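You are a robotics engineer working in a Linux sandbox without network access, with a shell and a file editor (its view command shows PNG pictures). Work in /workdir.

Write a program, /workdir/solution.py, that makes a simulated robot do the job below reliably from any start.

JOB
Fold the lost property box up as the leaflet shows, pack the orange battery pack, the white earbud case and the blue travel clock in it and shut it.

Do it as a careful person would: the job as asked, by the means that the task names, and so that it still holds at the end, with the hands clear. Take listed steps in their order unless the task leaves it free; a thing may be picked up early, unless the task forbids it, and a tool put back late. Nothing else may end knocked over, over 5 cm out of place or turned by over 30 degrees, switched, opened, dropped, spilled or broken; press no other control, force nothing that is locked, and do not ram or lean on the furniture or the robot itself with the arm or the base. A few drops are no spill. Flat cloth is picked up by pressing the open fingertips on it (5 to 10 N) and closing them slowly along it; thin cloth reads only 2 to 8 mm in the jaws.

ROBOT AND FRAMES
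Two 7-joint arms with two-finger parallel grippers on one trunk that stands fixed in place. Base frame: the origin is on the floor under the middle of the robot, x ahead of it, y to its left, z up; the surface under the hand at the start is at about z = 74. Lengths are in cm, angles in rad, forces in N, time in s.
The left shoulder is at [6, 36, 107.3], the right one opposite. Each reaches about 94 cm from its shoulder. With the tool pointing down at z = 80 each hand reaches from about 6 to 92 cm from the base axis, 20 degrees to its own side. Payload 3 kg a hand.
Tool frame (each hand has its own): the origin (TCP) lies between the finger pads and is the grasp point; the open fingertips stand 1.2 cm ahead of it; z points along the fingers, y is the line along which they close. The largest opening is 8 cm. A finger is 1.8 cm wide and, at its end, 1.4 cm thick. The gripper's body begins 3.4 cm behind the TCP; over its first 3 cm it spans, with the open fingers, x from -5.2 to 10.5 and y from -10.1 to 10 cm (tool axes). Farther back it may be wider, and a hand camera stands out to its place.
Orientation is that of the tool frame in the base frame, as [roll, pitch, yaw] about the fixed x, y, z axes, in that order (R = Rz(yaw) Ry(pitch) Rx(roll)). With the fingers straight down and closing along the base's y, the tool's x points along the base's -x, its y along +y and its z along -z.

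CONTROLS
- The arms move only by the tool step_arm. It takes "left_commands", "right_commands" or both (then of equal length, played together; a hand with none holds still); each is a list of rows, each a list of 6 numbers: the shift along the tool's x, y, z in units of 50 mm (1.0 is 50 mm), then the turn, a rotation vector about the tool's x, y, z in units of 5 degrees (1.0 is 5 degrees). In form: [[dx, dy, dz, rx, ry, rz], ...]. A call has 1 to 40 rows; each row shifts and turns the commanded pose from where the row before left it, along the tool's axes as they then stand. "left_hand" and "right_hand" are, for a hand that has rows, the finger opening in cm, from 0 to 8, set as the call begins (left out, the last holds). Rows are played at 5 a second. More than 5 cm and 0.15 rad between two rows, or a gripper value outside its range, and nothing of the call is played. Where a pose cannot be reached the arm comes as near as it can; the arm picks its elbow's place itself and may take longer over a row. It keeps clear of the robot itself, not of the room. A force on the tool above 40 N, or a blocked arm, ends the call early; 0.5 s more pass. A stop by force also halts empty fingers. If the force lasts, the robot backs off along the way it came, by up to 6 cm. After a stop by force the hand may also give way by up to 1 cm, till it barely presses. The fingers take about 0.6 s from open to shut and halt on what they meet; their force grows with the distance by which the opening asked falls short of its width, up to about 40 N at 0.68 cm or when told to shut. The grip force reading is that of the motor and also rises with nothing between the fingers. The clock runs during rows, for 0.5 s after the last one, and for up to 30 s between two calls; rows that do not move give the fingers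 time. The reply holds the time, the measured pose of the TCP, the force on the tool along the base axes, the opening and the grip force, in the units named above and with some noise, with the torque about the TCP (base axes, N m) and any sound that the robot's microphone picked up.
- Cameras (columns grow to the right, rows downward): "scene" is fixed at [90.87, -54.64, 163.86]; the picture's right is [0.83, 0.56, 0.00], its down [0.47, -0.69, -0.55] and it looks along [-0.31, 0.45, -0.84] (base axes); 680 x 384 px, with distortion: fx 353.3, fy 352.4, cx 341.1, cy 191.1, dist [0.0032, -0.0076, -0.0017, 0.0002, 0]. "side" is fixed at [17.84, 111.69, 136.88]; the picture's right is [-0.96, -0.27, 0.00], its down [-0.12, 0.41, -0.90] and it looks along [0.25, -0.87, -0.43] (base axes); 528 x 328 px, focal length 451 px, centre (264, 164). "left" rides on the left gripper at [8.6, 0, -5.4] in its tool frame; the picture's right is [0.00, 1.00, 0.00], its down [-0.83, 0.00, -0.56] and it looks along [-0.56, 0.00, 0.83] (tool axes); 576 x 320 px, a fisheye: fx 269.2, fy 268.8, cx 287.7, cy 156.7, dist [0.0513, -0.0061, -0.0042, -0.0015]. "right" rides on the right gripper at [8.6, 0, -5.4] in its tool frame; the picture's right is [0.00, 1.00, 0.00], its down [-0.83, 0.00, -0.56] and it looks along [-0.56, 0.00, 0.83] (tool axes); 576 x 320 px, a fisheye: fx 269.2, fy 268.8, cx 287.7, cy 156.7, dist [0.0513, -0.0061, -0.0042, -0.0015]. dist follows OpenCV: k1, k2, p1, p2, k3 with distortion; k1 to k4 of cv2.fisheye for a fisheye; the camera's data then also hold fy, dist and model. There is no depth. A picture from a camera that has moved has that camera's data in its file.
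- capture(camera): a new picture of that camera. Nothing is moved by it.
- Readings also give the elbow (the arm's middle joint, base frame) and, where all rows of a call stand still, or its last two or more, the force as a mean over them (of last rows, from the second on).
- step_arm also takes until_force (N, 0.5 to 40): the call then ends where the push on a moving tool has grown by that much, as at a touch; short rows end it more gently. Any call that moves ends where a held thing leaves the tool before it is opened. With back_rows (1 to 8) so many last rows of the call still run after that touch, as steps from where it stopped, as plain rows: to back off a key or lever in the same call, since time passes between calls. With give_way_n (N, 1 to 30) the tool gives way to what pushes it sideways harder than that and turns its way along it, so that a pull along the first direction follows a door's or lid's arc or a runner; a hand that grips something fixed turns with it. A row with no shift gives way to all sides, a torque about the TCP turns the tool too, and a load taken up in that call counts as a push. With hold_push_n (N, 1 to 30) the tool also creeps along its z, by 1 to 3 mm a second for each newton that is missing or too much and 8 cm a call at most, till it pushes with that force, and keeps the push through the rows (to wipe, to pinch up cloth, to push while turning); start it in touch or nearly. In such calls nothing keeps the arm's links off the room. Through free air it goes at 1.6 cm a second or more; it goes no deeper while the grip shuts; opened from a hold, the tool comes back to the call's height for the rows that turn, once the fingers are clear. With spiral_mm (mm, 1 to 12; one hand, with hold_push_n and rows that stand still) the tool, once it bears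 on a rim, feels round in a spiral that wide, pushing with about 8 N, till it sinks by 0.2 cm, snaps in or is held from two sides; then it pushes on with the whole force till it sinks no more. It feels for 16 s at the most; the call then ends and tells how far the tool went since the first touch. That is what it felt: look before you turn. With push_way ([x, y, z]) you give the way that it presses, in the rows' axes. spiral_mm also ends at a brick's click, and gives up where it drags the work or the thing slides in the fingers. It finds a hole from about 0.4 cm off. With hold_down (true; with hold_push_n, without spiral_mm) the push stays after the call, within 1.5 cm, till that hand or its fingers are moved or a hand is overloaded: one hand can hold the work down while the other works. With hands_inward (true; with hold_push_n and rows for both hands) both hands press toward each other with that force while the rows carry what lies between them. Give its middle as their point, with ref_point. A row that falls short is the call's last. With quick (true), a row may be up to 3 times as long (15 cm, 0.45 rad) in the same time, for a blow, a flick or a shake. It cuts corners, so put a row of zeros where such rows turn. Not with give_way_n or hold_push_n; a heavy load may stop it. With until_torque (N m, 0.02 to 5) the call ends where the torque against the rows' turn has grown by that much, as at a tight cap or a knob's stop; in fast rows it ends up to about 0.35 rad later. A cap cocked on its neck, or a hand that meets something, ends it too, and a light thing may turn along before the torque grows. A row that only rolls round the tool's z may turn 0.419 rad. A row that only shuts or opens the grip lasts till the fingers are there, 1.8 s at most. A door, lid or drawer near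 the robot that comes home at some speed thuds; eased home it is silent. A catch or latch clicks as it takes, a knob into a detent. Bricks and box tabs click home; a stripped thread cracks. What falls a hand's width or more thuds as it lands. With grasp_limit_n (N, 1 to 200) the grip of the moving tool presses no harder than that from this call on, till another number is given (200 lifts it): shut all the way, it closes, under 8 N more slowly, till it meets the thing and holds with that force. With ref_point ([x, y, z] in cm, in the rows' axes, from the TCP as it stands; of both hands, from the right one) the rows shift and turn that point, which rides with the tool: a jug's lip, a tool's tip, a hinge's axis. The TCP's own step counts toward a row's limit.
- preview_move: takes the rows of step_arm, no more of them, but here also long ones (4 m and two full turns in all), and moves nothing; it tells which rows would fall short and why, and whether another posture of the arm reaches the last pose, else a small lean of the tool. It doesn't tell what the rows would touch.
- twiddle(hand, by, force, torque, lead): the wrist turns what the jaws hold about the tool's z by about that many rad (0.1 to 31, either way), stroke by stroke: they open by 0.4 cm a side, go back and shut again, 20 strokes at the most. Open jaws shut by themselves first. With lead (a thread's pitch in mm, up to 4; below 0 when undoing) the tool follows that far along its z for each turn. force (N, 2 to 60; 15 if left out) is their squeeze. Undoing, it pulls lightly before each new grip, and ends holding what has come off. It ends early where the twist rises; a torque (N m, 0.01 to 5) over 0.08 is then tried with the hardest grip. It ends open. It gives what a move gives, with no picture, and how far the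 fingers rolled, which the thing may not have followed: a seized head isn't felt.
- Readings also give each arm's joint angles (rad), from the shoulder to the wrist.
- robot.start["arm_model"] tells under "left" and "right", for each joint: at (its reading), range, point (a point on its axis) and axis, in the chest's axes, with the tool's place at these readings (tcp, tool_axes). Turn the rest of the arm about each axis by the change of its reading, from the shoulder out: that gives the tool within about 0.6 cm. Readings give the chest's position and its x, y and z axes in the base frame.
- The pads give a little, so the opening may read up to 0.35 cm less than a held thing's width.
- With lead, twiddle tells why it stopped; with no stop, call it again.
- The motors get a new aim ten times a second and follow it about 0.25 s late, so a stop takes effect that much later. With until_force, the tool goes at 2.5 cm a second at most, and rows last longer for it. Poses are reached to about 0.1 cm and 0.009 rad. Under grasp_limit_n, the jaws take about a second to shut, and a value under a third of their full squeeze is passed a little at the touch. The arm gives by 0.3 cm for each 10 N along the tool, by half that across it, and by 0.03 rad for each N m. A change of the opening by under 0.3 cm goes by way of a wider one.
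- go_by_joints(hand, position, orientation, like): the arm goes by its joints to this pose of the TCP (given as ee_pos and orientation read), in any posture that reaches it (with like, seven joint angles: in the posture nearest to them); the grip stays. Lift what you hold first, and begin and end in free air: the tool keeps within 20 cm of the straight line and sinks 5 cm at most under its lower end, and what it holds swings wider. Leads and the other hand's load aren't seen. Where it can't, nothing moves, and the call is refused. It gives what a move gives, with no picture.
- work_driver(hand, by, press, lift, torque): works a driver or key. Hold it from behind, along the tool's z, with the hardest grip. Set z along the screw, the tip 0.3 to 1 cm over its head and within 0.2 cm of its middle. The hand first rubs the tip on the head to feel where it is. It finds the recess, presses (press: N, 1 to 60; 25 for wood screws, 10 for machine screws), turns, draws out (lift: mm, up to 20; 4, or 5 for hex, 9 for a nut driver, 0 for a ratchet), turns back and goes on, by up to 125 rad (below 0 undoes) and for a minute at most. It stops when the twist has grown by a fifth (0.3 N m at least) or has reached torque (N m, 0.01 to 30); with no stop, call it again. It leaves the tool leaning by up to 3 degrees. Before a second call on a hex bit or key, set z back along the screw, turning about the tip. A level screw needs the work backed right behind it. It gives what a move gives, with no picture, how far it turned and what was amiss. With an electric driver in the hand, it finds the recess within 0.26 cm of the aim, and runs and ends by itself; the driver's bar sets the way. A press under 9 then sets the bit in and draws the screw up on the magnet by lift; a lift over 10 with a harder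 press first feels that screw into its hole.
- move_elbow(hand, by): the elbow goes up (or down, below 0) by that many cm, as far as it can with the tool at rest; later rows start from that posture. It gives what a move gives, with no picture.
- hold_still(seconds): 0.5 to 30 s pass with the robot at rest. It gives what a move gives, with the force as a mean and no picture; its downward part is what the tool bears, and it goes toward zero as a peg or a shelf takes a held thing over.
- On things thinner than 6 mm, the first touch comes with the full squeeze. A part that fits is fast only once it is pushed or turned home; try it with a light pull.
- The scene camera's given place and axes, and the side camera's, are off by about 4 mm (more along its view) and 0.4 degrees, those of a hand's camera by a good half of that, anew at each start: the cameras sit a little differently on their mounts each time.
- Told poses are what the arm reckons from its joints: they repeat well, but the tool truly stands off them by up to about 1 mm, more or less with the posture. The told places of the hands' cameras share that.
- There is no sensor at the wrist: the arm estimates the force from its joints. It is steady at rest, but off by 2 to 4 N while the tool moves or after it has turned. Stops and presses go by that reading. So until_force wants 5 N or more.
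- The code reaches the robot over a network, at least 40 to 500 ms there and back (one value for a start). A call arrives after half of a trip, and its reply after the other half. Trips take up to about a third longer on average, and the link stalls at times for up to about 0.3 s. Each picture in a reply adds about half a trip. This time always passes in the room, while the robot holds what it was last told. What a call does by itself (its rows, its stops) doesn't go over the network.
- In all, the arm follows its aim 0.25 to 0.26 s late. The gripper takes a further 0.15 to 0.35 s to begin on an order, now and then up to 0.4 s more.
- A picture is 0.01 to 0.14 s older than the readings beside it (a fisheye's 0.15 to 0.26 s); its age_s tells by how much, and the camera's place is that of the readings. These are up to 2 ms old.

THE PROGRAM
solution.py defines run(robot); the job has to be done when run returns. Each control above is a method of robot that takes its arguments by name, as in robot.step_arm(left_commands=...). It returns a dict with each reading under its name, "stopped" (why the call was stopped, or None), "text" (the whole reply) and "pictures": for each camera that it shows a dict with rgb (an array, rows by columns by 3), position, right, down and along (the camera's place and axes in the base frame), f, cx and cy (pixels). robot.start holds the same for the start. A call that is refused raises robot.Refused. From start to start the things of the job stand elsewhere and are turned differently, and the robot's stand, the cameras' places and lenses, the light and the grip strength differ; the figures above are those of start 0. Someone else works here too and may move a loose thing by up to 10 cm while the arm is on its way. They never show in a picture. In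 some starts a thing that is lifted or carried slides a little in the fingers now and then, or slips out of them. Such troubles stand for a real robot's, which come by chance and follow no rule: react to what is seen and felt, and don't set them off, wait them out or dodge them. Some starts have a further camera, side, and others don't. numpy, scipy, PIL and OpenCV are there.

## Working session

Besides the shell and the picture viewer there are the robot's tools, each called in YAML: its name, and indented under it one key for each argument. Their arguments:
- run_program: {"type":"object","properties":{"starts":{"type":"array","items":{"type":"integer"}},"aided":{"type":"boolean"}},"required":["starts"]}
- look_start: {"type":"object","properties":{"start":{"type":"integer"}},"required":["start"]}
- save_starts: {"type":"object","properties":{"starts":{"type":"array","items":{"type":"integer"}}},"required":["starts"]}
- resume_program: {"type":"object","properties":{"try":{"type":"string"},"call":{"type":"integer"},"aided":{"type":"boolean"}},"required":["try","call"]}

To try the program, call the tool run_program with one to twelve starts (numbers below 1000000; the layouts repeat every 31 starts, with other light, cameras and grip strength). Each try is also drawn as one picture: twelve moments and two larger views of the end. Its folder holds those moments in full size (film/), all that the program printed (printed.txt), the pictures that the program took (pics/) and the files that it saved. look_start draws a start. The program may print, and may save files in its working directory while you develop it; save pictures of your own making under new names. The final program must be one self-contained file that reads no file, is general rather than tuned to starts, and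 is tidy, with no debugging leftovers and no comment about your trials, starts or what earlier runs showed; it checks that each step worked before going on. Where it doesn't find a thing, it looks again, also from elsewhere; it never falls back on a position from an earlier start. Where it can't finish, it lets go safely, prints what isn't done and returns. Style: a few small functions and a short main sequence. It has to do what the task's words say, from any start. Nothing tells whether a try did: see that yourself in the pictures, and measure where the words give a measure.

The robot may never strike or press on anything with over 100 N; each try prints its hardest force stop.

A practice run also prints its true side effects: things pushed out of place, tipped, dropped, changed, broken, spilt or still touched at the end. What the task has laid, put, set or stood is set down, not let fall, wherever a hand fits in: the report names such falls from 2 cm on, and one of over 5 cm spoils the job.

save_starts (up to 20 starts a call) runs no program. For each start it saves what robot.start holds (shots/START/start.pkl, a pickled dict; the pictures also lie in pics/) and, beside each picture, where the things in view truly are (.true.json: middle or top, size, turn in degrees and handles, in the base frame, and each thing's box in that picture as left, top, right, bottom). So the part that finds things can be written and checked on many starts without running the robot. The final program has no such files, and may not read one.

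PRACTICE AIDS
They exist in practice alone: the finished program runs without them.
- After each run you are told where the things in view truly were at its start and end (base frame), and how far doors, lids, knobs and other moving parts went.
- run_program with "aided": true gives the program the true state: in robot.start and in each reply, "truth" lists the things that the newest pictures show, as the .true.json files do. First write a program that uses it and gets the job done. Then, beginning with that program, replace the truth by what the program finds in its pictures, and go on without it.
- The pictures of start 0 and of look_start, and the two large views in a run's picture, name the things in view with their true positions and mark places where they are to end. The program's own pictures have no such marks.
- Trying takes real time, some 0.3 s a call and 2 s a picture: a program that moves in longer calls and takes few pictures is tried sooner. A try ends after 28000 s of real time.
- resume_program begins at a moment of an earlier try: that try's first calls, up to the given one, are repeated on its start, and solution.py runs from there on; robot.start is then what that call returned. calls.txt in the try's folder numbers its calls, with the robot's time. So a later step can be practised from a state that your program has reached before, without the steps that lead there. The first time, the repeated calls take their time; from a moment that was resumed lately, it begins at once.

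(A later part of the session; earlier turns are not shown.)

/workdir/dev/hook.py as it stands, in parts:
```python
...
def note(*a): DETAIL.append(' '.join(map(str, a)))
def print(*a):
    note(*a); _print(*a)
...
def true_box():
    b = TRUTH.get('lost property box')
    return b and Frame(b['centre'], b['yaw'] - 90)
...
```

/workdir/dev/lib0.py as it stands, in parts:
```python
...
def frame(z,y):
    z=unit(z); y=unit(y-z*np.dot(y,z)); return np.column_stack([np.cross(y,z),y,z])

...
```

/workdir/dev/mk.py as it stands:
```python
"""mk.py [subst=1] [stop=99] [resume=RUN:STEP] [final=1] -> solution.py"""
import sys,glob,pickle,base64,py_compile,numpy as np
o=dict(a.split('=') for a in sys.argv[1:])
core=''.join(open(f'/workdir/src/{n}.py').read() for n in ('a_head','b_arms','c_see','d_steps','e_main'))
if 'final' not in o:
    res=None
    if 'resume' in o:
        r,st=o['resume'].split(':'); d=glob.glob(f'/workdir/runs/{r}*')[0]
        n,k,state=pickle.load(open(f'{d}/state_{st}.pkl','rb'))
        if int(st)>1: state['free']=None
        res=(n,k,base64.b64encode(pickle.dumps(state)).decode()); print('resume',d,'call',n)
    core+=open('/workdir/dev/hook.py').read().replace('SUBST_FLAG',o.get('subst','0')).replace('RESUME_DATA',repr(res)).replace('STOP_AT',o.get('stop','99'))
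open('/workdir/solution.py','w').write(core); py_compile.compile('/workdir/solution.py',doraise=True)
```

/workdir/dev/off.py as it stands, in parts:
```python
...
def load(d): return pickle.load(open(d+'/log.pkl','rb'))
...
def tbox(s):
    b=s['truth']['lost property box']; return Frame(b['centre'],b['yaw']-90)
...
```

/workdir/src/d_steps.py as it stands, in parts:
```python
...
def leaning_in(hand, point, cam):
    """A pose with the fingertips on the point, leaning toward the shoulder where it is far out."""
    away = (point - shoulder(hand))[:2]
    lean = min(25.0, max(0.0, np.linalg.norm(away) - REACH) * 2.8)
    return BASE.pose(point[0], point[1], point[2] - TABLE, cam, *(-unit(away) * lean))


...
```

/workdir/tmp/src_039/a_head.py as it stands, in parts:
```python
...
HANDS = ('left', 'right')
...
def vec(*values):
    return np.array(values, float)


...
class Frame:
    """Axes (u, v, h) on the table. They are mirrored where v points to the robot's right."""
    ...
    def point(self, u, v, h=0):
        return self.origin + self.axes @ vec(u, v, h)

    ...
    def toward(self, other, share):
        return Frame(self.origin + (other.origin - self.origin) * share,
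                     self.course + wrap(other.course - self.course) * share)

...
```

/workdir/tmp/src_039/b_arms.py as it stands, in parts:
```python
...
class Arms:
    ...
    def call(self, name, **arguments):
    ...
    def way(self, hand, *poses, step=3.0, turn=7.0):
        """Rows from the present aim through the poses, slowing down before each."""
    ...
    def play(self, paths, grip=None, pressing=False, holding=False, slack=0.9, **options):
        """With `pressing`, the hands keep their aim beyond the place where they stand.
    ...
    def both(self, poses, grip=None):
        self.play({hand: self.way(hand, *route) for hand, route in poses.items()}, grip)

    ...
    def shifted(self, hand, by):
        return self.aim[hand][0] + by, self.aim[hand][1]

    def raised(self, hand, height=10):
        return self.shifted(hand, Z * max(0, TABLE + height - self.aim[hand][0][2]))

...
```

```bash
cd /workdir; cat tmp/t10.py; cat dev/hist.py; cat dev/lg.py; for s in 95 73 75; do grep -n "bring_blank" runs/045_start$s/detail.txt | cut -c1-150; done
```

```text
exec(open('/workdir/dev/off.py').read())
for d in [d for a in sys.argv[1:] for d in sorted(glob.glob(f'runs/{a}*'))]:
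    L,S=load(d); T={}; print(d); k=0
    for n,tag,name,args,r in L:
        T.update({x['name']:x for x in r.get('truth') or []})
        if tag.endswith('drag') and k<3:
            k+=1; b=tbox({'truth':T})
            print('  ',n,len(args['left_commands']),*[f"{h[0]} {vec(*r[h+'_ee_pos'])} F{vec(*r[h+'_wrist_force']).round()}" for h in HANDS],b.origin[:2],round(b.course),(r['stopped'] or '')[:30])
"""hist.py RUN 'panel,panel' [min change]: how some creases changed, by step"""
exec(open('/workdir/dev/off.py').read())
def short(n): return ''.join(w[0] for w in n.split()).upper() if ' ' in n else n
names=sys.argv[2].split(','); th=float(sys.argv[3]) if len(sys.argv)>3 else 1.5
a,b=(int(sys.argv[4]),int(sys.argv[5])) if len(sys.argv)>5 else (0,9999)
for d in sorted(glob.glob(f'runs/{sys.argv[1]}*')):
    L,S=load(d); T={}; last={}; out=d[5:]+':'; tg=None
    for n,tag,name,args,r in L:
        T.update({x['name']:x for x in r.get('truth') or []})
        if 'lost property box' not in T or not a<=n<=b: continue
        A=tangles({'truth':T}); ch={k:A[k] for k in names if k in A and abs(A[k]-last.get(k,0))>th}; last.update(ch)
        if ch:
            t=tag.split('/')[-1][:9]
            out+=(f' |{n} {t}' if t!=tg else ''); tg=t; out+=' '+','.join(f"{short(k) if len(names)>1 else ''}{v:.0f}" for k,v in ch.items())
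    print(out)
"""lg.py RUN FROM TO: tool poses in the box frame, forces, true angles"""
exec(open('/workdir/dev/off.py').read())
d=sorted(glob.glob(f'runs/{sys.argv[1]}*'))[0]; L,S=load(d); a,b=int(sys.argv[2]),int(sys.argv[3]); T={}; last={}
def short(n): return ''.join(w[0] for w in n.split()).upper() if ' ' in n else n
for n,tag,name,args,r in L:
    T.update({x['name']:x for x in r.get('truth') or []})
    if not a<=n<=b or 'left_ee_pos' not in r or name=='capture': continue
    s={'truth':T}
    if 'lost property box' in T: box=tbox(s); A=tangles(s)
    else: x=[q for q in S if q['n']<=n and q['box']][-1]; box=Frame(*x['box']); A={}
    ch={k:v for k,v in A.items() if abs(v-last.get(k,-99))>1}; last.update(ch)
    out=f"{n} {tag.split('/')[-1][:14]}"
    for h in HANDS:
        if h+'_commands' in args or name!='step_arm':
            R=Rotation.from_euler('xyz',r[h+'_orientation']).as_matrix(); p=(vec(*r[h+'_ee_pos'])+R[:,2]*1.2-box.origin)@box.axes
            out+=f" {h[0]}{p.round(2)} F{(vec(*r[h+'_wrist_force'])@box.axes).round().astype(int)} w={r[h+'_gripper_width']}"
    print(out,*[f'{short(k)}={v:.0f}' for k,v in ch.items()],f'B={box.origin[:2]},{wrap(box.course):.0f}' if ch else '', (r['stopped'] or '')[:40])
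10:[79] bring_blank box=[64.1 16. ],72 err=[-0.16  0.07],0.5
11:  !![82] bring_blank/drag: stopped in row 28 (left hand): the force on the tool passed its limit at 40 N (the readings are from after the stop); th
13:[94] bring_blank box=[59.1  0.7],81 err=[-0.15  0.12],-0.0
14:[104] bring_blank box=[56.5 -2.8],86 err=[-0.18  0.06],0.1
15:[114] bring_blank box=[56.  -3.1],87 err=[-0.18  0.03],0.5
16:[124] bring_blank box=[55.6 -3.3],88 err=[-0.13  0.07],0.4
17:[134] bring_blank box=[55.3 -3.4],89 err=[-0.14  0.11],0.2
18:[158] bring_blank box=[55.3 -3.4],89 err=[-0.    0.14],0.0
3:[32] bring_blank box=[61.5 15.2],81 err=[-0.09  0.  ],-0.2
4:  !![35] bring_blank/drag: stopped in row 11 (left hand): the force on the tool passed its limit at 40 N (the readings are from after the stop); the
6:[47] bring_blank box=[60.6 10. ],81 err=[-0.07  0.05],0.2
7:[57] bring_blank box=[56.9 -0.9],85 err=[-0.16  0.05],0.2
8:[67] bring_blank box=[55.8 -2.9],88 err=[-0.09  0.03],-0.3
9:[77] bring_blank box=[55.3 -3.2],89 err=[-0.08  0.05],-0.6
10:[87] bring_blank box=[55.1 -3.2],89 err=[-0.04  0.02],-0.3
11:[111] bring_blank box=[55.1 -3.2],89 err=[0.08 0.04],-0.6
4:[46] bring_blank box=[64.3 13.1],72 err=[ 0.01 -0.01],-0.5
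5:[56] bring_blank box=[58.  -0.5],82 err=[-0.03 -0.05],0.1
6:  !![59] bring_blank/drag: stopped in row 6 (right hand): the force on the tool passed its limit at 40 N (the readings are from after the stop); the
8:[71] bring_blank box=[56.8 -2. ],85 err=[-0.02  0.04],-0.1
9:[81] bring_blank box=[56.1 -3. ],87 err=[0.03 0.04],-0.1
10:[91] bring_blank box=[55.8 -3.2],88 err=[-0.01  0.04],-0.2
11:[101] bring_blank box=[55.5 -3.3],88 err=[0.05 0.04],0.3
12:[111] bring_blank box=[55.2 -3.3],89 err=[ 0.03 -0.03],-0.0
13:[135] bring_blank box=[55.2 -3.3],89 err=[0.02 0.09],0.1
```

```bash
cd /workdir && cat runs/045_start72/detail.txt | cut -c1-170
```

```text
edge 39.75 box [60.46 15.32] 82 {'orang': array([ 52.93, -37.19]), 'white': array([ 46.55, -25.04]), 'blue ': array([67.62, 41.58])}
[17] orang at [ 53.08 -37.2 ],149 err=[-0.42 -0.3 ],-0
[31] white at [ 46.55 -25.04],59 err=[-0.45 -0.24],0
[46] bring_blank box=[60.6 15.7],82 err=[-0.12 -0.24],0.6
[56] bring_blank box=[53.7  0.6],83 err=[-0.44 -0.1 ],-0.2
[66] bring_blank box=[52.  -1.5],86 err=[ 0.05 -0.17],0.2
[76] bring_blank box=[51.  -1.7],88 err=[-0.01 -0.18],-0.3
[86] bring_blank box=[50.8 -1.8],88 err=[-0.17 -0.15],0.4
[96] bring_blank box=[50.4 -1.8],89 err=[-0.07 -0.26],-0.0
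[120] bring_blank box=[50.4 -1.8],89 err=[0.07 0.  ],-0.4
[136] fold_sides box=[50.5 -1.7],88 err=[0.1  0.09],-0.1 FS=12
    far side: 11 (12)
[154] fold_sides box=[50.8 -1.5],86 err=[0.1  0.04],-0.1 NS=88 NBE=-14 NFE=-13
    near side: 87 (88)
[171] fold_sides box=[50.7 -1.6],85 err=[0.14 0.07],-0.1 FS=90 FBE=-17 FFE=-24
    far side: 91 (90)
[188] fold_ears box=[50.8 -1.5],85 err=[0.04 0.03],-0.4 FS=85 FBE=93
    far back ear: 90 (93)
  !![196] fold_ears/fold_ear: stopped in row 1 (left hand): the arm was blocked (arm near the other arm); the commanded pose is now the measured one
fold the near back ear in: stopped in row 1 (left hand): the arm was blocked (arm near the other arm); the commanded pose is now the measured one
[208] fold_ears box=[50.8 -1.6],84 err=[0.04 0.03],0.0 NS=85 NBE=99
    near back ear: 97 (99)
[225] fold_ears box=[50.8 -1.6],84 err=[0.06 0.02],0.1 NFE=83
    near front ear: 84 (83)
[242] fold_ears box=[50.9 -1.6],84 err=[0.02 0.03],-0.1 FFE=83
    far front ear: 82 (83)
  !![274] fold_front/act/press_tabs_home: heard: click, click
[284] fold_front box=[51.1 -1.6],83 err=[ 0.02 -0.04],0.3 FW=90 WT=88 IW=91 NS=90 NFE=90 FS=90 FFE=90
[298] fold_back/raise_wall/to_lid_place/slide_box box=[49.8 22.2],90 err=[ 0.11 -0.06],0.2
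[319] fold_back box=[49.9 22.1],90 err=[0.   0.01],0.3 BW=29 lid=6
    back wall: 30 (29) lid: 5 (6)
    back wall: 30 (29) lid: 5 (6)
[338] fold_back box=[49.8 22. ],90 err=[0.12 0.02],0.2 lid=3 flap=69
    flap: 69 (69)
[356] fold_wings box=[49.6 21.9],91 err=[ 0.07 -0.05],0.4 BW=0 NW=92
    near wing: 90 (92)
[375] fold_wings/fold box=[49.8 21.6],92 err=[ 0.06 -0.01],-0.1 WT=86 IW=94 FW=8
[392] fold_wings box=[49.9 21.5],91 err=[0.07 0.05],0.4 FW=94
    far wing: 95 (94)
[405] pack/slide_box box=[50.6  2. ],90 err=[ 0.04 -0.03],-0.1
   white packed: seen False true False [ 18.8  -34.35   1.1 ]
[410] white at [ 69.29 -32.47],180 err=[-0.11 -0.07],0
[425] pack box=[50.6  2. ],90 err=[ 0.03 -0.05],-0.1
   white packed: seen True true True [4.27 1.46 1.3 ]
   blue  packed: seen False true False [16.79 40.29  0.9 ]
[430] blue  at [67.46 42.14],77 err=[-0.04 -0.06],1
[445] pack box=[50.6  2. ],90 err=[ 0.05 -0.02],-0.2
   blue  packed: seen True true True [-3.96  1.51  1.1 ]
   orang packed: seen False true False [ -2.29 -49.59   1.  ]
[450] orang at [ 48.17 -47.78],180 err=[-0.03 -0.18],0
[465] pack box=[50.6  2. ],90 err=[ 0.04 -0.03],-0.1
   orang packed: seen True true True [-0.03 -4.17  1.2 ]
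   white packed: seen True true True [4.26 1.45 1.3 ]
   blue  packed: seen True true True [-3.94  1.52  1.1 ]
   orang packed: seen True true True [-0.03 -4.17  1.2 ]
[479] shut/close/slide_box box=[53.7 16.9],90 err=[ 0.01 -0.04],0.2
[506] shut box=[53.7 16.7],91 err=[ 0.16 -0.13],0.3 BW=88 lid=89 flap=90 NBE=91
    back wall: 88 (88) lid: 89 (89) [0. 0.]
[517] shut box=[53.7 16.7],91 err=[ 0.11 -0.04],0.5 lid=92 flap=88 FBE=90
    back wall: 87 (88) lid: 93 (92) [0. 0.]
The box is folded, packed and shut.
```

```bash
cd /workdir && cat > tmp/t12.py <<'E'
exec(open('/workdir/dev/off.py').read())
for d in [d for a in sys.argv[1:] for d in sorted(glob.glob(f'runs/{a}*'))]:
    L,S=load(d); T={}; print(d); prev=None
    for n,tag,name,args,r in L:
        T.update({x['name']:x for x in r.get('truth') or []})
        if tag.endswith('drag') and name=='step_arm':
            b=tbox({'truth':T})
            z=[r[h+'_ee_pos'][2] for h in HANDS]
            if max(z)<76.1 and prev is not None and max(prev[1])<75.9 or r['stopped']:
                out=f"  {n} rows{len(args['left_commands'])}"
                for h in HANDS:
                    p0=vec(*prev[0][h+'_ee_pos']); p1=vec(*r[h+'_ee_pos'])
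                    l0=(p0-prev[2].origin)@prev[2].axes; l1=(p1-b.origin)@b.axes
                    out+=f" {h[0]} at{l0[:2].round(1)} mv{(p1-p0)[:2].round(1)} slip{(l1-l0)[:2].round(1)} Fz{prev[0][h+'_wrist_force'][2]:.0f}>{vec(*r[h+'_wrist_force']).round().astype(int)}"
                print(out,(r['stopped'] or '')[:28])
            prev=(r,z,b)
E
python3 tmp/t12.py 045
```

```text
runs/045_start72
  49 rows27 l at[5.8 5.3] mv[-11.3 -16.8] slip[-4.  -2.5] Fz4>[2 4 7] r at[  6.1 -25.7] mv[ -7.2 -17.1] slip[-0.5 -2.3] Fz5>[0 3 8] 
  59 rows7 l at[5.6 5.4] mv[-4.1 -2. ] slip[-2.3 -0.4] Fz5>[2 5 7] r at[  5.5 -25.6] mv[-0.2 -2.1] slip[ 0.1 -0.1] Fz7>[-1  4  6] 
  69 rows5 l at[6.  5.4] mv[-2.5 -0. ] slip[-1.4 -0.1] Fz4>[4 2 6] r at[  6.1 -25.6] mv[-0.4 -0.1] slip[-0.4 -0.1] Fz5>[2 0 6] 
  79 rows3 l at[6.  5.3] mv[-1.3  0. ] slip[-1.1  0.1] Fz7>[4 2 6] r at[  5.8 -25.7] mv[-0. -0.] slip[0.2 0.1] Fz7>[1 1 6] 
  89 rows3 l at[5.8 5.3] mv[-0.9 -0.1] slip[-0.4 -0.2] Fz4>[2 1 4] r at[  6.  -25.6] mv[-0. -0.] slip[-0.1 -0.1] Fz8>[-1  1  8] 
runs/045_start73
  35 rows25 l at[5.9 5.5] mv[-2.9 -6.4] slip[-1.8 -1.5] Fz3>[-4  1  6] r at[  5.9 -25.5] mv[-1.  -6.5] slip[ 0.1 -1.4] Fz6>[-1  0  2] stopped in row 11 (left hand
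  48 rows16 l at[4.1 4. ] mv[2.  1.3] slip[1.7 1.6] Fz6>[0 0 0] r at[  5.9 -26.8] mv[0.3 1.3] slip[0.1 1.3] Fz2>[0 0 0] 
  50 rows19 l at[5.9 5.5] mv[ -6.8 -12.4] slip[-2.6 -2.2] Fz3>[1 4 9] r at[  6.  -25.4] mv[ -2.1 -12.7] slip[-0.1 -2. ] Fz7>[0 4 9] 
  60 rows6 l at[5.7 5.5] mv[-2.6 -2. ] slip[-1.1 -0.4] Fz6>[2 4 6] r at[  5.9 -25.4] mv[-0. -2.] slip[-0.1 -0.2] Fz9>[-1  4  7] 
  70 rows3 l at[5.9 5.5] mv[-1.2 -0.2] slip[-0.6 -0. ] Fz6>[3 3 4] r at[  5.8 -25.5] mv[-0.2 -0.2] slip[-0.1 -0. ] Fz5>[0 2 5] 
  80 rows3 l at[5.9 5.5] mv[-0.7 -0. ] slip[-0.6 -0.1] Fz4>[2 1 1] r at[  5.7 -25.5] mv[-0. -0.] slip[ 0.1 -0. ] Fz8>[-2  1  8] 
runs/045_start75
  49 rows25 l at[4.  5.5] mv[-11.1 -14.9] slip[-3.8 -2.8] Fz7>[1 2 9] r at[  5.8 -25.5] mv[ -1.1 -16. ] slip[ 0.9 -2.3] Fz6>[0 5 6] 
  59 rows7 l at[3.9 5.4] mv[-2.3 -1.4] slip[-0.7 -0.2] Fz5>[ 0 -1 -1] r at[  5.9 -25.6] mv[ 0.2 -1.4] slip[ 0.2 -0.1] Fz6>[-1  3  3] stopped in row 6 (right hand
  72 rows15 l at[3.1 5.3] mv[2.7 0.1] slip[2.7 0.4] Fz-1>[ 0  0 -1] r at[  6.1 -25.6] mv[-0.2  0.1] slip[-0.2  0.1] Fz3>[ 0  0 -1] 
  74 rows5 l at[5.9 5.5] mv[-2.4 -0.9] slip[-1.5 -0.3] Fz5>[2 2 4] r at[  5.9 -25.5] mv[ 0.2 -0.9] slip[ 0.  -0.1] Fz4>[-3  4  7] 
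  84 rows4 l at[6.  5.5] mv[-1.6 -0.1] slip[-1.1 -0.1] Fz4>[3 2 5] r at[  5.9 -25.5] mv[ 0.1 -0.1] slip[ 0.  -0.1] Fz9>[-2  4  9] 
  94 rows3 l at[6.  5.5] mv[-1.1  0. ] slip[-0.9  0. ] Fz3>[3 1 4] r at[  6.  -25.4] mv[ 0. -0.] slip[ 0.2 -0. ] Fz10>[-1  1  8] 
  104 rows3 l at[6.  5.5] mv[-0.6 -0. ] slip[-0.3 -0.1] Fz8>[3 0 5] r at[  6.2 -25.4] mv[ 0. -0.] slip[-0.2 -0.1] Fz5>[-1 -1  4] 
runs/045_start76
  42 rows13 l at[5.8 5.4] mv[-2.8 -2.6] slip[-0.5 -0.1] Fz5>[3 2 7] r at[  5.7 -25.6] mv[-8.5 -3.2] slip[-2.5 -0.1] Fz6>[3 1 5] 
  52 rows5 l at[5.8 5.4] mv[-0.4 -0.3] slip[ 0.1 -0.1] Fz4>[4 3 6] r at[  5.6 -25.6] mv[-2.3 -0.3] slip[-0.7 -0.1] Fz9>[ 3 -1  6] 
runs/045_start77
  35 rows28 l at[6.  5.6] mv[ -5.6 -10.7] slip[-1.6 -1.1] Fz9>[ 3  6 11] r at[ -0.  -25.4] mv[-18.3 -10.9] slip[-4.9 -0.3] Fz6>[2 2 7] 
  45 rows8 l at[6.1 5.6] mv[-1.5 -1.2] slip[-0.4 -0.2] Fz7>[2 5 9] r at[  6.1 -25.4] mv[-4.8 -1.4] slip[-2.1 -0.1] Fz4>[2 1 6] 
  55 rows4 l at[5.9 5.6] mv[-0.3 -0.2] slip[ 0. -0.] Fz8>[2 4 6] r at[  6.1 -25.4] mv[-2.  -0.2] slip[-0.6  0.1] Fz6>[3 0 6] 
runs/045_start95
  82 rows28 l at[3.7 5.6] mv[-10.5 -17.9] slip[-4.2 -3.9] Fz7>[0 0 1] r at[  6.1 -25.4] mv[ -1.3 -18.8] slip[ 0.1 -3.3] Fz5>[ 1 -1  0] stopped in row 28 (left hand
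  95 rows18 l at[-0.5  1.7] mv[4.8 3.5] slip[4.3 4.1] Fz1>[0 0 1] r at[  6.2 -28.7] mv[0.4 3.5] slip[-0.1  3.3] Fz0>[ 0 -2 -1] 
  97 rows9 l at[3.7 5.6] mv[-5.  -3.6] slip[-1.8 -0.6] Fz7>[3 3 6] r at[  5.7 -25.3] mv[-0.2 -3.5] slip[ 0.3 -0.2] Fz6>[0 3 7] 
  107 rows4 l at[5.9 5.5] mv[-1.8 -0.2] slip[-1.2 -0. ] Fz5>[4 2 6] r at[  5.9 -25.5] mv[ 0.2 -0.2] slip[0.2 0.1] Fz8>[-2  0  8] 
  117 rows3 l at[5.8 5.5] mv[-1.2 -0.1] slip[-0.7  0. ] Fz6>[4 1 6] r at[  6.  -25.5] mv[ 0.  -0.1] slip[-0.  0.] Fz8>[-2 -1  8] 
  127 rows3 l at[5.8 5.6] mv[-0.7 -0. ] slip[-0.4 -0. ] Fz7>[4 1 6] r at[  6.1 -25.4] mv[ 0. -0.] slip[-0.2 -0. ] Fz6>[-2 -3  6] 
```

```bash
cd /workdir && cat dev/x.py; ls tmp/*.py | head -50; cat dev/off.py; python3 dev/lg.py 045_start72 189 200; sed -n 30,36p runs/045_start73/calls.txt | cut -c1-120
```

```text
"""x.py FILE: solution.py = core + hook helpers + experiment body (defines body(job))"""
import sys,subprocess
subprocess.run(['python3','/workdir/dev/mk.py']+sys.argv[2:],check=True)
s=open('/workdir/solution.py').read()
s+='''
def state(job, tag=''):
    t = true_box(); A = true_angles(t); ch = {n: a for n, a in A.items() if abs(a - LASTA.get(n, -99)) > 0.9}; LASTA.update(ch)
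    r = job.arms.readings; h = (job.arms.last_moved or ['left'])[0]
    p, R = job.arms.pose(h)
    print(tag, (p + R[:, 2] * 1.2 - t.origin) @ t.axes, 'F', np.round(r[h + '_wrist_force']), r[h + '_gripper_width'], r[h + '_grasp_force'], *[f'{short(n)}={a:.0f}' for n, a in ch.items()])
'''+open(sys.argv[1]).read()+'''
def run(robot):
    robot.start = robot.hold_still(seconds=0.5)
    TRUTH.update({x['name']: x for x in robot.start.get('truth') or []})
    job = Job(robot); job.box = true_box() or Frame((59.1, 17), 91); job.angles = true_angles(job.box)
    try:
        body(job)
    except (Trouble, Unfinished) as e:
        print("FAILED", e)
    finally:
        pickle.dump((LOG, SHOTS), open('log.pkl', 'wb'))
        open('detail.txt', 'w').write('\\n'.join(DETAIL) + '\\n')
'''
open('/workdir/solution.py','w').write(s)
tmp/c.py
tmp/col.py
tmp/lay.py
tmp/lay2.py
tmp/m.py
tmp/q.py
tmp/q2.py
tmp/s1.py
tmp/s2.py
tmp/s3.py
tmp/t1.py
tmp/t10.py
tmp/t11.py
tmp/t12.py
tmp/t2.py
tmp/t3.py
tmp/t4.py
tmp/t5.py
tmp/t6.py
tmp/t7.py
tmp/t8.py
tmp/t9.py
tmp/x1.py
tmp/x2.py
import sys,json,glob,pickle,time
exec(''.join(open(f'/workdir/src/{n}.py').read() for n in ('a_head','b_arms','c_see','d_steps','e_main')))
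np.set_printoptions(precision=2,suppress=True,linewidth=200,legacy='1.25')
EDGES=[35,50,45,35,45,45,45,45,40,45,40,45,45,45,40,45,50,40,55,40,50,45,40,50,40,50,45,50,40,40,45]
def load(d): return pickle.load(open(d+'/log.pkl','rb'))
def startno(d): return int(d.split('start')[-1].split('_')[0])
def mkview(s,cal=True): return View(s['picture'],s['offset'] if cal else (0,)*6,s['tool'],s['opening'])
def tbox(s):
    b=s['truth']['lost property box']; return Frame(b['centre'],b['yaw']-90)
def tangles(s):
    near,far=('right','left')[::tbox(s).mirror]; out={}
    for name in PANELS:
        t=s['truth'].get('lost property box '+name.replace('near',near).replace('far',far).replace('flap','lid flap').replace('wing','lid wing'))
        if t: out[name]=t['now']
    return out
def bright(rgb): return np.clip(rgb[...,::-1]*(230/np.percentile(rgb,98)),0,255).astype(np.uint8)
def grid_out(ims,cols,f='/workdir/tmp/a.png'):
    H=max(i.shape[0] for i in ims); W=max(i.shape[1] for i in ims)
    ims=[cv2.copyMakeBorder(i,0,H-i.shape[0],0,W-i.shape[1],0) for i in ims]
    while len(ims)%cols: ims.append(ims[0]*0)
    cv2.imwrite(f,np.vstack([np.hstack(ims[i:i+cols]) for i in range(0,len(ims),cols)]))
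189 fold_ear r[-14.65 -10.04   9.9 ] F[0 1 0] w=0.0 FW=0 WT=0 IW=0 BW=-0 lid=0 flap=0 NS=88 NW=0 NBE=-14 NFE=-13 FS=85 FW=1 FBE=93 FFE=-24 B=[50.8 -1.5],85 
190 pinch l[-10.29   5.92   9.07] F[ 0  1 -1] w=4.48  
191 pinch l[-9.82  5.83  3.18] F[-2  1  0] w=4.48  
192 pinch l[-9.92  5.75  3.21] F[-2  2  0] w=0.18 NS=85 B=[50.8 -1.6],84 
193 fold_ear r[-14.62 -10.23   3.01] F[-1  1 -1] w=0.0  
194 fold_ear r[-6.77 -4.72  3.01] F[ 1  1 -1] w=0.0 NBE=157 B=[50.8 -1.6],84 
195 fold_ear l[-9.93  5.76  3.21] F[ 1  1 -1] w=0.18 r[-6.76 -4.73  3.01] F[ 0  1 -2] w=0.0  
196 fold_ear r[-6.76 -4.73  3.01] F[ 0  1 -1] w=0.0  stopped in row 1 (left hand): the arm wa
197 back_off r[-6.39 -4.66  3.05] F[ 2  0 -1] w=2.44 NBE=172 B=[50.6 -1.8],83 
198 back_off r[-6.82 -5.63  7.88] F[ 0  0 -2] w=2.52 NBE=99 B=[50.8 -1.6],84 
199 back_off r[-6.73 -5.63 13.8 ] F[0 1 0] w=2.52  
200 back_off l[-9.94  5.76  3.21] F[ 0  1 -1] w=2.48  
30 53.1 s capture
31 54.5 s hold_still
32 54.7 s capture
33 59.2 s step_arm
34 61.9 s step_arm
35 64.8 s step_arm
36 66.9 s step_arm
```

```bash
cd /workdir && cat dev/dryrun.py; cat dev/srch.py | head -60; sed -n 1,200p dev/dry.py
```

```text
import sys; sys.path.insert(0,'/workdir/dev')
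import dry, numpy as np
exec(''.join(open(f'/workdir/src/{n}.py').read() for n in ('a_head','b_arms','c_see','d_steps','e_main')))
def setup(edge,m,near=2.0):
    global job
    R=dry.Fake(edge,near=near); job=Job(R); job.edge=edge
    job.box=Frame((edge+12,5),90*m+10)
    return job
Job.take=lambda s,h:None
def _look(s,middle=-5):
    box=s.box; s.take_both({box.front: camera_over(box, -6, middle + 17, 31), box.back: camera_over(box, -6, middle - 17, 31)})
Job.look=_look
def _ach(s,what,act,done,middle=-5,tries=3):
    s.arms.robot.tag=what; act(0)
    if 'blank' in what: s.box=Frame(work_place(s).origin+X*0.8,work_place(s).course)
    s.look(middle)
    if 'lift the' in what: s.angles[what[9:]]=10
Job.achieve=_ach
Job.lid_swing=lambda j,s=1:33
Job.measure=lambda j,r:None
_P=[0]
def is_packed(j,n):
    _P[0]+=1; return _P[0]>3
fit_box=lambda *a,**k:(None,0)
_g=Arms.grip
def _grip(s,h,o,**k):
    import traceback
    names=[f.name for f in traceback.extract_stack()]
    w=0.6 if 'pinch_front' in names or 'roll_inner_wall' in names else 0.15
    if 'pick' in names: w=sys._getframe(1).f_locals['span']
    return _g(s,h,max(o,w) if o==0 else o,**k)
Arms.grip=_grip
def look_at_thing(job,hand,name,point,height=27,_f=look_at_thing):
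    global find_thing
    find_thing=lambda *a:(0,job.things[name].origin,job.things[name].course)
    return _f(job,hand,name,point,height)
if __name__=='__main__':
    edge,m=int(sys.argv[1]),int(sys.argv[2]); job=setup(edge,m)
    job.things={'orange battery pack':Frame((edge+30,-30),30),'white earbud case':Frame((edge+8,-48),120),'blue travel clock':Frame((edge+18,48),60)}
    only=sys.argv[3:] 
    for what,step in STEPS[2:]:
        if only and step.__name__ not in only:
            job.box=work_place(job) if step in (bring_blank,fold_sides,fold_ears,fold_front) else Frame((edge+10,(20-.3*(edge-35))*m),90*m) if step!=pack else Frame((min(edge+14,66),17*m),90*m)
            job.look(); continue
        step(job)
    print('== edge',edge,m)
    for (t,k),v in job.arms.robot.report.items(): print(' ',t,v[1])
import itertools, multiprocessing as mp
exec(open('/workdir/dev/dryrun.py').read().split("if __name__")[0])
def trial(edge,box,fn,middle=-5):
    job=setup(edge,1); job.box=box; job.look(middle); R=job.arms.robot; R.worst={}; R.report={}
    fn(job); w=R.worst
    return f"e{edge}: c={w['clear']:.1f} l={w['links']:.1f} r={-w['reach']:.1f} q={w['lim']:.2f}"
def search(f,options):
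    with mp.Pool(2) as p:
        for o,r in zip(options,p.imap(f,options)): print(o,r,flush=True)
"""Fake robot: replays rows through IK and reports reach, joint margins and arm-arm clearance."""
import numpy as np, pickle, math
from scipy.spatial.transform import Rotation as Rot
S0=pickle.load(open('/workdir/shots/0/start.pkl','rb'))
NULL=0.0; LINK=2.5
CH=np.array([0,0,107.29])
class Arm:
    def __init__(s,h):
        m=S0['arm_model'][h]; s.at=np.array(m['at']); s.lim=np.array(m['range']); s.pt=np.array(m['point'])+CH
        s.ax=np.array(m['axis']); s.ax/=np.linalg.norm(s.ax,axis=1)[:,None]
        s.tcp=np.array(m['tcp'])+CH; s.R0=Rot.from_matrix(np.array(m['tool_axes']).T).as_matrix(); s.q=s.at.copy()
        s.pref=np.array([0,0.2,0,2.0,0,0.9,0])
    def fk(s,q):
        R=np.eye(3); t=np.zeros(3); P=[];A=[]
        Rs=Rot.from_rotvec(s.ax*(q-s.at)[:,None]).as_matrix()
        for i in range(7):
            P.append(R@s.pt[i]+t); A.append(R@s.ax[i])
            t=t+R@(s.pt[i]-Rs[i]@s.pt[i]); R=R@Rs[i]
        return R@s.tcp+t,R@s.R0,np.array(P),np.array(A)
    def ik(s,p,R,iters=25):
        q=s.q.copy()
        for it in range(iters):
            x,Q,P,A=s.fk(q)
            e=np.r_[(p-x)/30,Rot.from_matrix(R@Q.T).as_rotvec()]
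            if it>2 and np.linalg.norm(e)<5e-4: break
            J=np.vstack([np.cross(A,x-P).T/30,A.T])
            Ji=J.T@np.linalg.inv(J@J.T+1e-3*np.eye(6))
            lo=np.maximum(0,0.4-(q-s.lim[:,0])); hi=np.maximum(0,0.4-(s.lim[:,1]-q))
            g=(NULL*np.array([0,0,-q[2],0,-q[4],0,0])+0.5*(lo-hi)) if it<3 else np.zeros(7)
            q=np.clip(q+np.clip(Ji@e+(np.eye(7)-Ji@J)@g,-.3,.3),s.lim[:,0],s.lim[:,1])
        s.q=q; x,Q,P,A=s.fk(q); s.P=P; s.A=A
        return np.linalg.norm(p-x), np.linalg.norm(Rot.from_matrix(R@Q.T).as_rotvec())
def boxes(w):
    return [((-3.2,-10.2,-12.6),(3.2,10.2,-4.6)),((-2.4,-10.2,-4.6),(2.4,10.2,-3.4)),((-5.6,-2.2,-9.5),(-2,2.2,-4.2)),((6.6,-1.5,-7.4),(10.6,1.5,-3.4)),((3,-.7,-11),(8,.7,-6.5)),
            ((-1,w/2,-3.4),(1,w/2+2,1.2)),((-1,-w/2-2,-3.4),(1,-w/2,1.2))]
_c={}
def pts(w):
    w=round(w,1)
    if w not in _c:
        out=[]
        for lo,hi in boxes(w):
            g=[np.linspace(a,b,max(2,int((b-a)/1.3)+1)) for a,b in zip(lo,hi)]
            G=np.stack(np.meshgrid(*g),-1).reshape(-1,3); out.append(G[(np.isclose(G,lo)|np.isclose(G,hi)).any(1)])
        _c[w]=np.vstack(out)
    return _c[w]
def caps(a,p,R):
    z=R[:,2]; P,A=a.P,a.A; side=-A[5]*np.sign(a.ax[5][1]*a.pt[0][1]); f=A[4]*np.sign(A[4]@(P[4]-P[3])); w=P[4]
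    return [(p-z*13,p-z*25,4.8),(p-z*21,w,4.8),(w-side*1,w+side*8.3,4.8),(w+side*8.5,w-f*17+side*5,3.6),(w-f*17,w-f*27,5.8),(w-f*27,P[3],6),(P[3]-A[3]*5,P[3]+A[3]*5,6),(P[3],P[2],6),(P[2],P[0],6.5)]
def links(arms,poses):
    t=np.linspace(0,1,9)[:,None]; S=[]
    for h in ('left','right'):
        c=caps(arms[h],*poses[h]); S.append((np.vstack([A*(1-t)+B*t for A,B,r in c]),np.repeat([r for A,B,r in c],9)))
    D=np.linalg.norm(S[0][0][:,None]-S[1][0][None],axis=2)-S[0][1][:,None]-S[1][1][None]
    i,j=np.unravel_index(D.argmin(),D.shape); return D.min(),(int(i//9),int(j//9))
def sdf(a,p,R,w,X):
    L=(X-p)@R; d=np.full(len(X),99.)
    for lo,hi in boxes(w):
        e=np.maximum(np.array(lo)-L,L-np.array(hi)); d=np.minimum(d,np.linalg.norm(np.maximum(e,0),axis=1)+np.minimum(e.max(1),0))
    for A,B,r in caps(a,p,R):
        t=np.clip((X-A)@(B-A)/((B-A)@(B-A)),0,1); d=np.minimum(d,np.linalg.norm(X-A-t[:,None]*(B-A),axis=1)-r)
    return d
class Refused(Exception): pass
class Fake:
    Refused=Refused
    def __init__(s,edge=45,start=None,near=2.0,verbose=True):
        st=start or S0
        s.arm={h:Arm(h) for h in ('left','right')}; s.edge=edge; s.n=0; s.near=near; s.tag=''; s.report={}; s.worst={}
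        s.p={h:(np.array(st[h+'_ee_pos']),Rot.from_euler('xyz',st[h+'_orientation']).as_matrix()) for h in s.arm}
        s.w={h:8.0 for h in s.arm}
        for h in s.arm: s.arm[h].ik(*s.p[h])
        s.start=s.reply()
    def reply(s,stopped=None):
        r={'stopped':stopped,'text':'','pictures':{},'truth':[]}
        for h,(p,R) in s.p.items():
            r.update({h+'_ee_pos':list(p),h+'_orientation':list(Rot.from_matrix(R).as_euler('xyz')),h+'_wrist_force':[0,0,0],h+'_wrist_torque':[0,0,0],h+'_gripper_width':s.w[h],h+'_grasp_force':0,h+'_joint angles':list(s.arm[h].q)})
        return r
    def clearance(s):
        d=99
        for h,o in (('left','right'),('right','left')):
            p,R=s.p[h]
            d=min(d,sdf(s.arm[o],*s.p[o],s.w[o],pts(s.w[h])@R.T+p).min())
        return d
    def hold_still(s,**k): s.n+=1; return s.reply()
    def go_by_joints(s,hand,position,orientation,like):
        s.arm[hand].q=np.array(like); s.arm[hand].ik(*s.p[hand]); return s.reply()
    def capture(s,camera): s.n+=1; return {'pictures':{camera:None},'stopped':None,'text':''}
    def step_arm(s,**k):
        import traceback
        s.n+=1; rows={h:k[h+'_commands'] for h in s.arm if h+'_commands' in k}
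        for h in rows:
            if h+'_hand' in k: s.w[h]=k[h+'_hand']
        n=len(next(iter(rows.values()))); assert n<=40
        worst={'links':99,'clear':99,'reach':0,'lim':9,'low':99}; info={}; stopped=None
        for i in range(n):
            for h in rows:
                r=np.array(rows[h][i]); p,R=s.p[h]
                if np.linalg.norm(r[:3])>1.0001 or np.linalg.norm(r[3:])*math.radians(5)>0.15: raise Refused(f'row {i} too long {r.round(2)}')
                p,R=p+R@r[:3]*5,R@Rot.from_rotvec(r[3:]*math.radians(5)).as_matrix()
                X=pts(s.w[h])@R.T+p; on=X[:,0]>s.edge
                low=X[on,2].min()-74 if on.any() else 99
                if 'hold_push_n' in k and low<2: p=p-np.array([0,0,low-0.2])
                if 'until_force' in k and low<0: p=p-np.array([0,0,low]); stopped='touch'; low=0
                s.p[h]=(p,R); e,a=s.arm[h].ik(p,R); q=s.arm[h].q
                m=np.minimum(q-s.arm[h].lim[:,0],s.arm[h].lim[:,1]-q); m[3]=min(m[3],q[3]-0.5)
                if e+10*a>worst['reach']: worst['reach']=e+10*a; info['reach']=(h,i)
                if m.min()<worst['lim']: worst['lim']=m.min(); info['lim']=(h,i,f'q{m.argmin()+1}={q[m.argmin()]:.2f}')
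                if low<worst['low']: worst['low']=low; info['low']=(h,i)
            c,pair=links(s.arm,s.p)
            if c<worst['links']: worst['links']=c; info['links']=(i,pair)
            c=s.clearance()
            if c<worst['clear']: worst['clear']=c; info['clear']=i
            if stopped: break
        fr=[f for f in traceback.extract_stack()[:-1] if f.name not in ('call','play','go','both','grip','_grip','press','<lambda>','_ach','<module>','act','let_go','ease_up','pinch','reach_under','take_both')]
        for k,bad in (('links',worst['links']<LINK),('clear',worst['clear']<s.near),('reach',worst['reach']>0.15),('lim',worst['lim']<0.08),('low',worst['low']<-0.6)):
            key=(s.tag,k); v=worst[k]*(-1 if k=='reach' else 1)
            if bad and (key not in s.report or v<s.report[key][0]): s.report[key]=(v,f'{k}={worst[k]:.2f} {info[k]}/{n} @'+'/'.join(f'{f.name}:{f.lineno}' for f in fr[-2:]))
        s.worst={k:min(s.worst.get(k,99),worst[k]*(-1 if k=='reach' else 1)) for k in worst}
        return s.reply(stopped)
```

```bash
cd /workdir && cat > tmp/x3.py <<'E'
def drag2(arms, box, goal, edge, mode):
    cam = 90 if 'c' in mode else 180
    depth = -0.25 if 'd' in mode else -0.1
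    spots = {box.front: (5, 5.5), box.back: (5, -25.5)}
    def poses(frame, h):
        return {hand: leaning_in(hand, frame.point(*spot, h), cam if hand == 'left' else 360 - cam) for hand, spot in spots.items()}
    arms.both({hand: [poses(box, 3)[hand], poses(box, 0.8)[hand]] for hand in spots}, grip=3 if 'o' in mode else 0)
    if 'h' in mode:
        depth = 0.1
    arms.play({hand: arms.way(hand, pose, step=0.1) for hand, pose in poses(box, depth).items()}, pressing=True)
    n = 2 + int(max(np.linalg.norm(box.point(*spot) - goal.point(*spot)) for spot in spots.values()) / (1.6 if 'f' in mode else 0.8))
    path = [poses(box.toward(goal, k / n), depth) for k in range(1, n + 1)]
    opt = dict(hold_push_n=9, slack=2) if 'h' in mode else {}
    try:
        arms.play({hand: [step[hand] for step in path] for hand in spots}, pressing='h' not in mode, **opt)
        res = 'ok ' + ' '.join(str(vec(*arms.readings[h + '_wrist_force']).round()) for h in HANDS)
    except Trouble as t:
        res = str(t)[:90]
    arms.both({hand: [arms.shifted(hand, Z * 3)] for hand in spots})
    arms.call('capture', camera='scene')
    b = true_box()
    out = []
    for spot in spots.values():
        want = goal.point(*spot) - box.point(*spot); got = b.point(*spot) - box.point(*spot)
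        out.append(f'{want[:2].round(1)}>{got[:2].round(1)}')
    note(mode, *out, res)
    return b

def body(job):
    arms = job.arms
    A, B = Frame((55, 2), 90), Frame((61, 12), 82)
    arms.both({h: [arms.raised(h, 15), leaning_in(h, job.box.point(5, v, 14), 180)] for h, v in (('left', 5.5), ('right', -25.5))}, grip=0)
    box = job.box
    for mode in ('a', 'h', 'd', 'o', 'f', 'c'):
        for k in range(6):
            box = drag2(arms, box, (A, B)[k % 2], 45, mode)
E
python3 dev/x.py tmp/x3.py
```

```text
(no output)
```

resume_program:
  try: "045_start73"
  call: 32
  aided: true

```text
start 73: the program ran to its end; ended at 382 s after 182 calls; force stops 11, the hardest at 40 N; side effects: none; picture: runs/046_start73/film.png
truly, at the start (base frame, cm): lost property box middle [61.5, 15.2, 74.1], turned 171.0 degrees; orange battery pack middle [52.9, -29.4, 75.0], turned 49.0 degrees; lost property box inside top [61.5, 15.1, 74.2], turned 171.0 degrees; white earbud case middle [73.0, -27.3, 75.1], turned 166.0 degrees; blue travel clock middle [66.1, 40.4, 74.9], turned 88.0 degrees; lost property box right front ear middle [51.2, 28.1, 74.1], turned to -0.0 degrees (shut 90.0, open 0.0); lost property box right side middle [49.5, 17.1, 74.1], turned to 0.0 degrees (shut 90.0, open 0.0); lost property box front wall middle [63.3, 26.1, 74.1], turned to -0.0 degrees (shut 90.0, open 0.0); lost property box wall top middle [63.7, 28.9, 74.1], turned to -0.0 degrees (shut 90.0, open 0.0); lost property box inner wall middle [64.1, 31.7, 74.1], turned to -0.0 degrees (shut 90.0, open 0.0); lost property box lid flap middle [56.5, -16.5, 74.1], turned to 0.0 degrees (shut 90.0, open 0.0); lost property box right back ear middle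 [47.8, 6.2, 74.1], turned to 0.0 degrees (shut 90.0, open 0.0); lost property box back wall middle [59.8, 4.3, 74.1], turned to -0.0 degrees (shut 90.0, open 0.0); lost property box lid middle [58.1, -6.3, 74.1], turned to 0.0 degrees (shut 90.0, open 0.0); lost property box left front ear middle [75.3, 24.3, 74.1], turned to -0.0 degrees (shut 90.0, open 0.0); lost property box right lid wing middle [46.8, -4.9, 74.1], turned to 0.0 degrees (shut 90.0, open 0.0)
truly, at the end (base frame, cm): lost property box middle [60.1, 11.2, 74.1], turned 174.0 degrees; orange battery pack middle [53.3, -42.4, 75.0], turned 4.0 degrees; lost property box inside top [60.1, 11.0, 74.2], turned 174.0 degrees; white earbud case middle [73.0, -27.3, 75.1], turned 166.0 degrees; blue travel clock middle [66.1, 40.4, 74.9], turned 88.0 degrees; lost property box lid middle [57.9, -10.5, 74.1], turned to 0.0 degrees (shut 90.0, open 0.0); lost property box left lid wing middle [69.1, -12.0, 74.1], turned to 0.9 degrees (shut 90.0, open 0.0); lost property box front wall middle [61.2, 22.2, 74.1], turned to 0.0 degrees (shut 90.0, open 0.0); lost property box left front ear middle [73.4, 21.0, 74.1], turned to 0.1 degrees (shut 90.0, open 0.0); lost property box lid flap middle [56.8, -20.7, 74.1], turned to 0.4 degrees (shut 90.0, open 0.0); lost property box left side middle [72.3, 9.9, 74.1], turned to 0.3 degrees (shut 90.0, open 0.0); lost property box wall top middle [61.5, 25.0, 74.1], turned to 0.1 degrees (shut 90.0, open 0.0); lost property box inner wall middle [61.8, 27.8, 74.1], turned to 0.0 degrees (shut 90.0, open 0.0); lost property box back wall middle [59.0, 0.2, 74.1], turned to -0.0 degrees (shut 90.0, open 0.0); lost property box left back ear middle [71.1, -1.0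, 74.1], turned to 0.3 degrees (shut 90.0, open 0.0); lost property box right lid wing middle [46.6, -9.7, 74.1], turned to 0.9 degrees (shut 90.0, open 0.0)
truly, parts that move: lost property box right front ear turns from 90 (shut) to 0 (open) degrees: -0 at the start, -0 to 0.1 on the way, 0.1 at the end; lost property box right side turns from 90 (shut) to 0 (open) degrees: 0 at the start, 0 to 0.4 on the way, 0.3 at the end; lost property box front wall turns from 90 (shut) to 0 (open) degrees: -0 at the start, -0 to 0.1 on the way, 0 at the end; lost property box wall top turns from 90 (shut) to 0 (open) degrees: -0 at the start, -0 to 0.1 on the way, 0.1 at the end; lost property box inner wall turns from 90 (shut) to 0 (open) degrees: -0 at the start, -0 to -0 on the way, 0 at the end; lost property box lid flap turns from 90 (shut) to 0 (open) degrees: 0 at the start, 0 to 0.4 on the way, 0.4 at the end; lost property box right back ear turns from 90 (shut) to 0 (open) degrees: 0 at the start, 0 to 0 on the way, 0 at the end; lost property box back wall turns from 90 (shut) to 0 (open) degrees: -0 at the start, -0 to -0 on the way, -0 at the end
  !![9] body/drag2: stopped in row 4 (right hand): the force on the tool passed its limit at 40 N (the readings are from after the stop); the commanded pose is now the me
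  !![19] body/drag2: stopped in row 7 (left hand): the force on the tool passed its limit at 40 N (the readings are from after the stop); the commanded pose is now the mea
  !![44] body/drag2: stopped in row 13 (left hand): the force on the tool passed its limit at 40 N (the readings are from after the stop); the commanded pose is now the me
  !![59] body/drag2: stopped in row 13 (left hand): the force on the tool passed its limit at 40 N (the readings are from after the stop); the commanded pose is now the me
  !![69] body/drag2: stopped in row 11 (left hand): the force on the tool passed its limit at 40 N (the readings are from after the stop); the commanded pose is now the me
  !![79] body/drag2: stopped in row 13 (right hand): the force on the tool passed its limit at 40 N (the readings are from after the stop); the commanded pose is now the m
  !![119] body/drag2: stopped in row 6 (left hand): the force on the tool passed its limit at 40 N (the readings are from after the stop); the commanded pose is now the mea
  !![129] body/drag2: stopped in row 4 (left hand): the force on the tool passed its limit at 40 N (the readings are from after the stop); the commanded pose is now the mea
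  !![139] body/drag2: stopped in row 4 (left hand): the force on the tool passed its limit at 40 N (the readings are from after the stop); the commanded pose is now the mea
  !![149] body/drag2: stopped in row 3 (left hand): the force on the tool passed its limit at 40 N (the readings are from after the stop); the commanded pose is now the mea
  !![174] body/drag2: stopped in row 8 (left hand): the force on the tool passed its limit at 40 N (the readings are from after the stop); the commanded pose is now the mea
```

```bash
cd /workdir && grep -v '!!' runs/046_start73/detail.txt | cut -c1-125 | sed 's/: the force.*//'
```

```text
a [ -7.3 -12.4]>[ -4.9 -10.6] [ -2.4 -12.7]>[ -2.2 -10.9] ok [4. 3. 7.] [-1.  3.  8.]
a [4.3 7.5]>[0.8 1.2] [2.2 7.7]>[0.2 1.2] stopped in row 4 (right hand)
a [-3.2 -2.9]>[-2.1 -2.5] [-0.5 -3.1]>[-0.5 -2.6] ok [2. 5. 6.] [0. 4. 8.]
a [5.6 8.8]>[1.3 2.2] [2.4 9.1]>[0.8 2.2] stopped in row 7 (left hand)
a [-2.4 -2.6]>[-1.1 -2. ] [-0.8 -2.7]>[-0.6 -2. ] ok [0. 4. 6.] [0. 3. 7.]
a [5.4 8.6]>[3.  6.7] [2.2 8.9]>[2.5 6.7] ok [-2.  0.  6.] [-1. -4. 12.]
h [-4.3 -7.3]>[-2.8 -6. ] [-2.7 -7.4]>[-2.3 -6. ] ok [1. 4. 8.] [1. 4. 8.]
h [5.2 7.9]>[3.7 6.3] [2.  8.2]>[2.1 6.4] ok [-4. -2. 10.] [-1. -4. 10.]
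h [-5.2 -7.6]>[-2.4 -5.5] [-2.5 -7.8]>[-1.8 -5.5] stopped in row 13 (left hand)
h [3.9 7.1]>[3.1 5.4] [1.8 7.3]>[2.  5.5] ok [-4. -2. 10.] [-2. -5. 10.]
h [-5.8 -7.5]>[-3.5 -6.1] [-2.6 -7.7]>[-2.4 -6.2] ok [ 2.  6. 11.] [1. 5. 7.]
h [4.3 7.8]>[2.8 5.1] [2.2 8. ]>[2.2 5.1] stopped in row 13 (left hand)
d [-5.2 -6.5]>[-3.1 -5.3] [-2.5 -6.7]>[-2.  -5.4] ok [1. 4. 8.] [2. 5. 9.]
d [4.6 8. ]>[2.6 4.8] [1.9 8.3]>[1.5 4.9] stopped in row 11 (left hand)
d [-4.7 -6. ]>[-2.8 -5. ] [-2.  -6.2]>[-1.7 -5.1] ok [5. 3. 7.] [2. 4. 8.]
d [4.8 8.2]>[3.1 5.4] [2.1 8.5]>[2.  5.5] stopped in row 13 (right hand)
d [-5.  -6.4]>[-3.2 -5.3] [-2.3 -6.6]>[-2.1 -5.4] ok [2. 4. 8.] [ 1.  5. 10.]
d [4.9 8.1]>[3.8 6.6] [2.2 8.4]>[2.1 6.7] ok [-1. -4. 10.] [-3. -6. 12.]
o [-5.5 -7.7]>[-3.1 -5. ] [-2.3 -7.9]>[-1.4 -5.1] ok [2. 3. 8.] [0. 4. 7.]
o [4.2 6.5]>[2.7 4.4] [1.5 6.8]>[1.6 4.5] ok [-2. -1.  7.] [-2. -4. 10.]
o [-5.2 -7.1]>[-2.8 -4.7] [-2.5 -7.3]>[-2.2 -4.7] ok [3. 5. 8.] [-0.  4.  7.]
o [4.3 6.8]>[2.6 4.5] [2.2 7. ]>[2.  4.5] ok [-2. -1.  7.] [-2. -4.  9.]
o [-5.  -6.9]>[-2.7 -4.7] [-2.3 -7.1]>[-1.6 -4.8] ok [1. 4. 7.] [1. 5. 8.]
o [4.4 7. ]>[1.2 2. ] [1.7 7.3]>[0.7 2. ] stopped in row 6 (left hand)
f [-3.5 -4.2]>[-2.4 -3.4] [-1.3 -4.3]>[-0.8 -3.5] ok [2. 4. 6.] [1. 6. 8.]
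f [5.6 8.4]>[0.8 1.4] [1.8 8.7]>[0.3 1.4] stopped in row 4 (left hand)
f [-1.9 -2.2]>[-0.9 -1.6] [-0.8 -2.2]>[-0.4 -1.6] ok [1. 4. 7.] [0. 4. 6.]
f [5.7 8.6]>[1.3 2.2] [1.9 8.9]>[0.8 2.2] stopped in row 4 (left hand)
f [-2.3 -2.8]>[-1.  -2.3] [-1.2 -2.8]>[-1.  -2.3] ok [0. 4. 3.] [0. 4. 8.]
f [5.4 8.7]>[0.4 0.8] [2.2 9. ]>[0.4 0.8] stopped in row 3 (left hand)
c [-1.7 -1.3]>[-0.9 -1.1] [-0.6 -1.3]>[-0.4 -1.1] ok [1. 1. 4.] [2. 3. 7.]
c [5.9 9. ]>[3.6 7.9] [2.1 9.3]>[2. 8.] ok [-0. -4.  7.] [-1. -5. 10.]
c [-4.4 -8.1]>[-2.6 -7. ] [-2.2 -8.2]>[-1.5 -7.1] ok [-3.  3.  6.] [0. 4. 6.]
c [4.9 8.1]>[3.2 7.1] [1.7 8.4]>[1.6 7.2] ok [-3. -2.  8.] [ 1. -5.  9.]
c [-5.  -8.2]>[-1.1 -3.2] [-2.3 -8.4]>[-0.5 -3.2] stopped in row 8 (left hand)
c [2.8 4.2]>[1.8 3.6] [0.7 4.4]>[0.7 3.7] ok [-3. -4.  8.] [ 0. -4.  9.]
```

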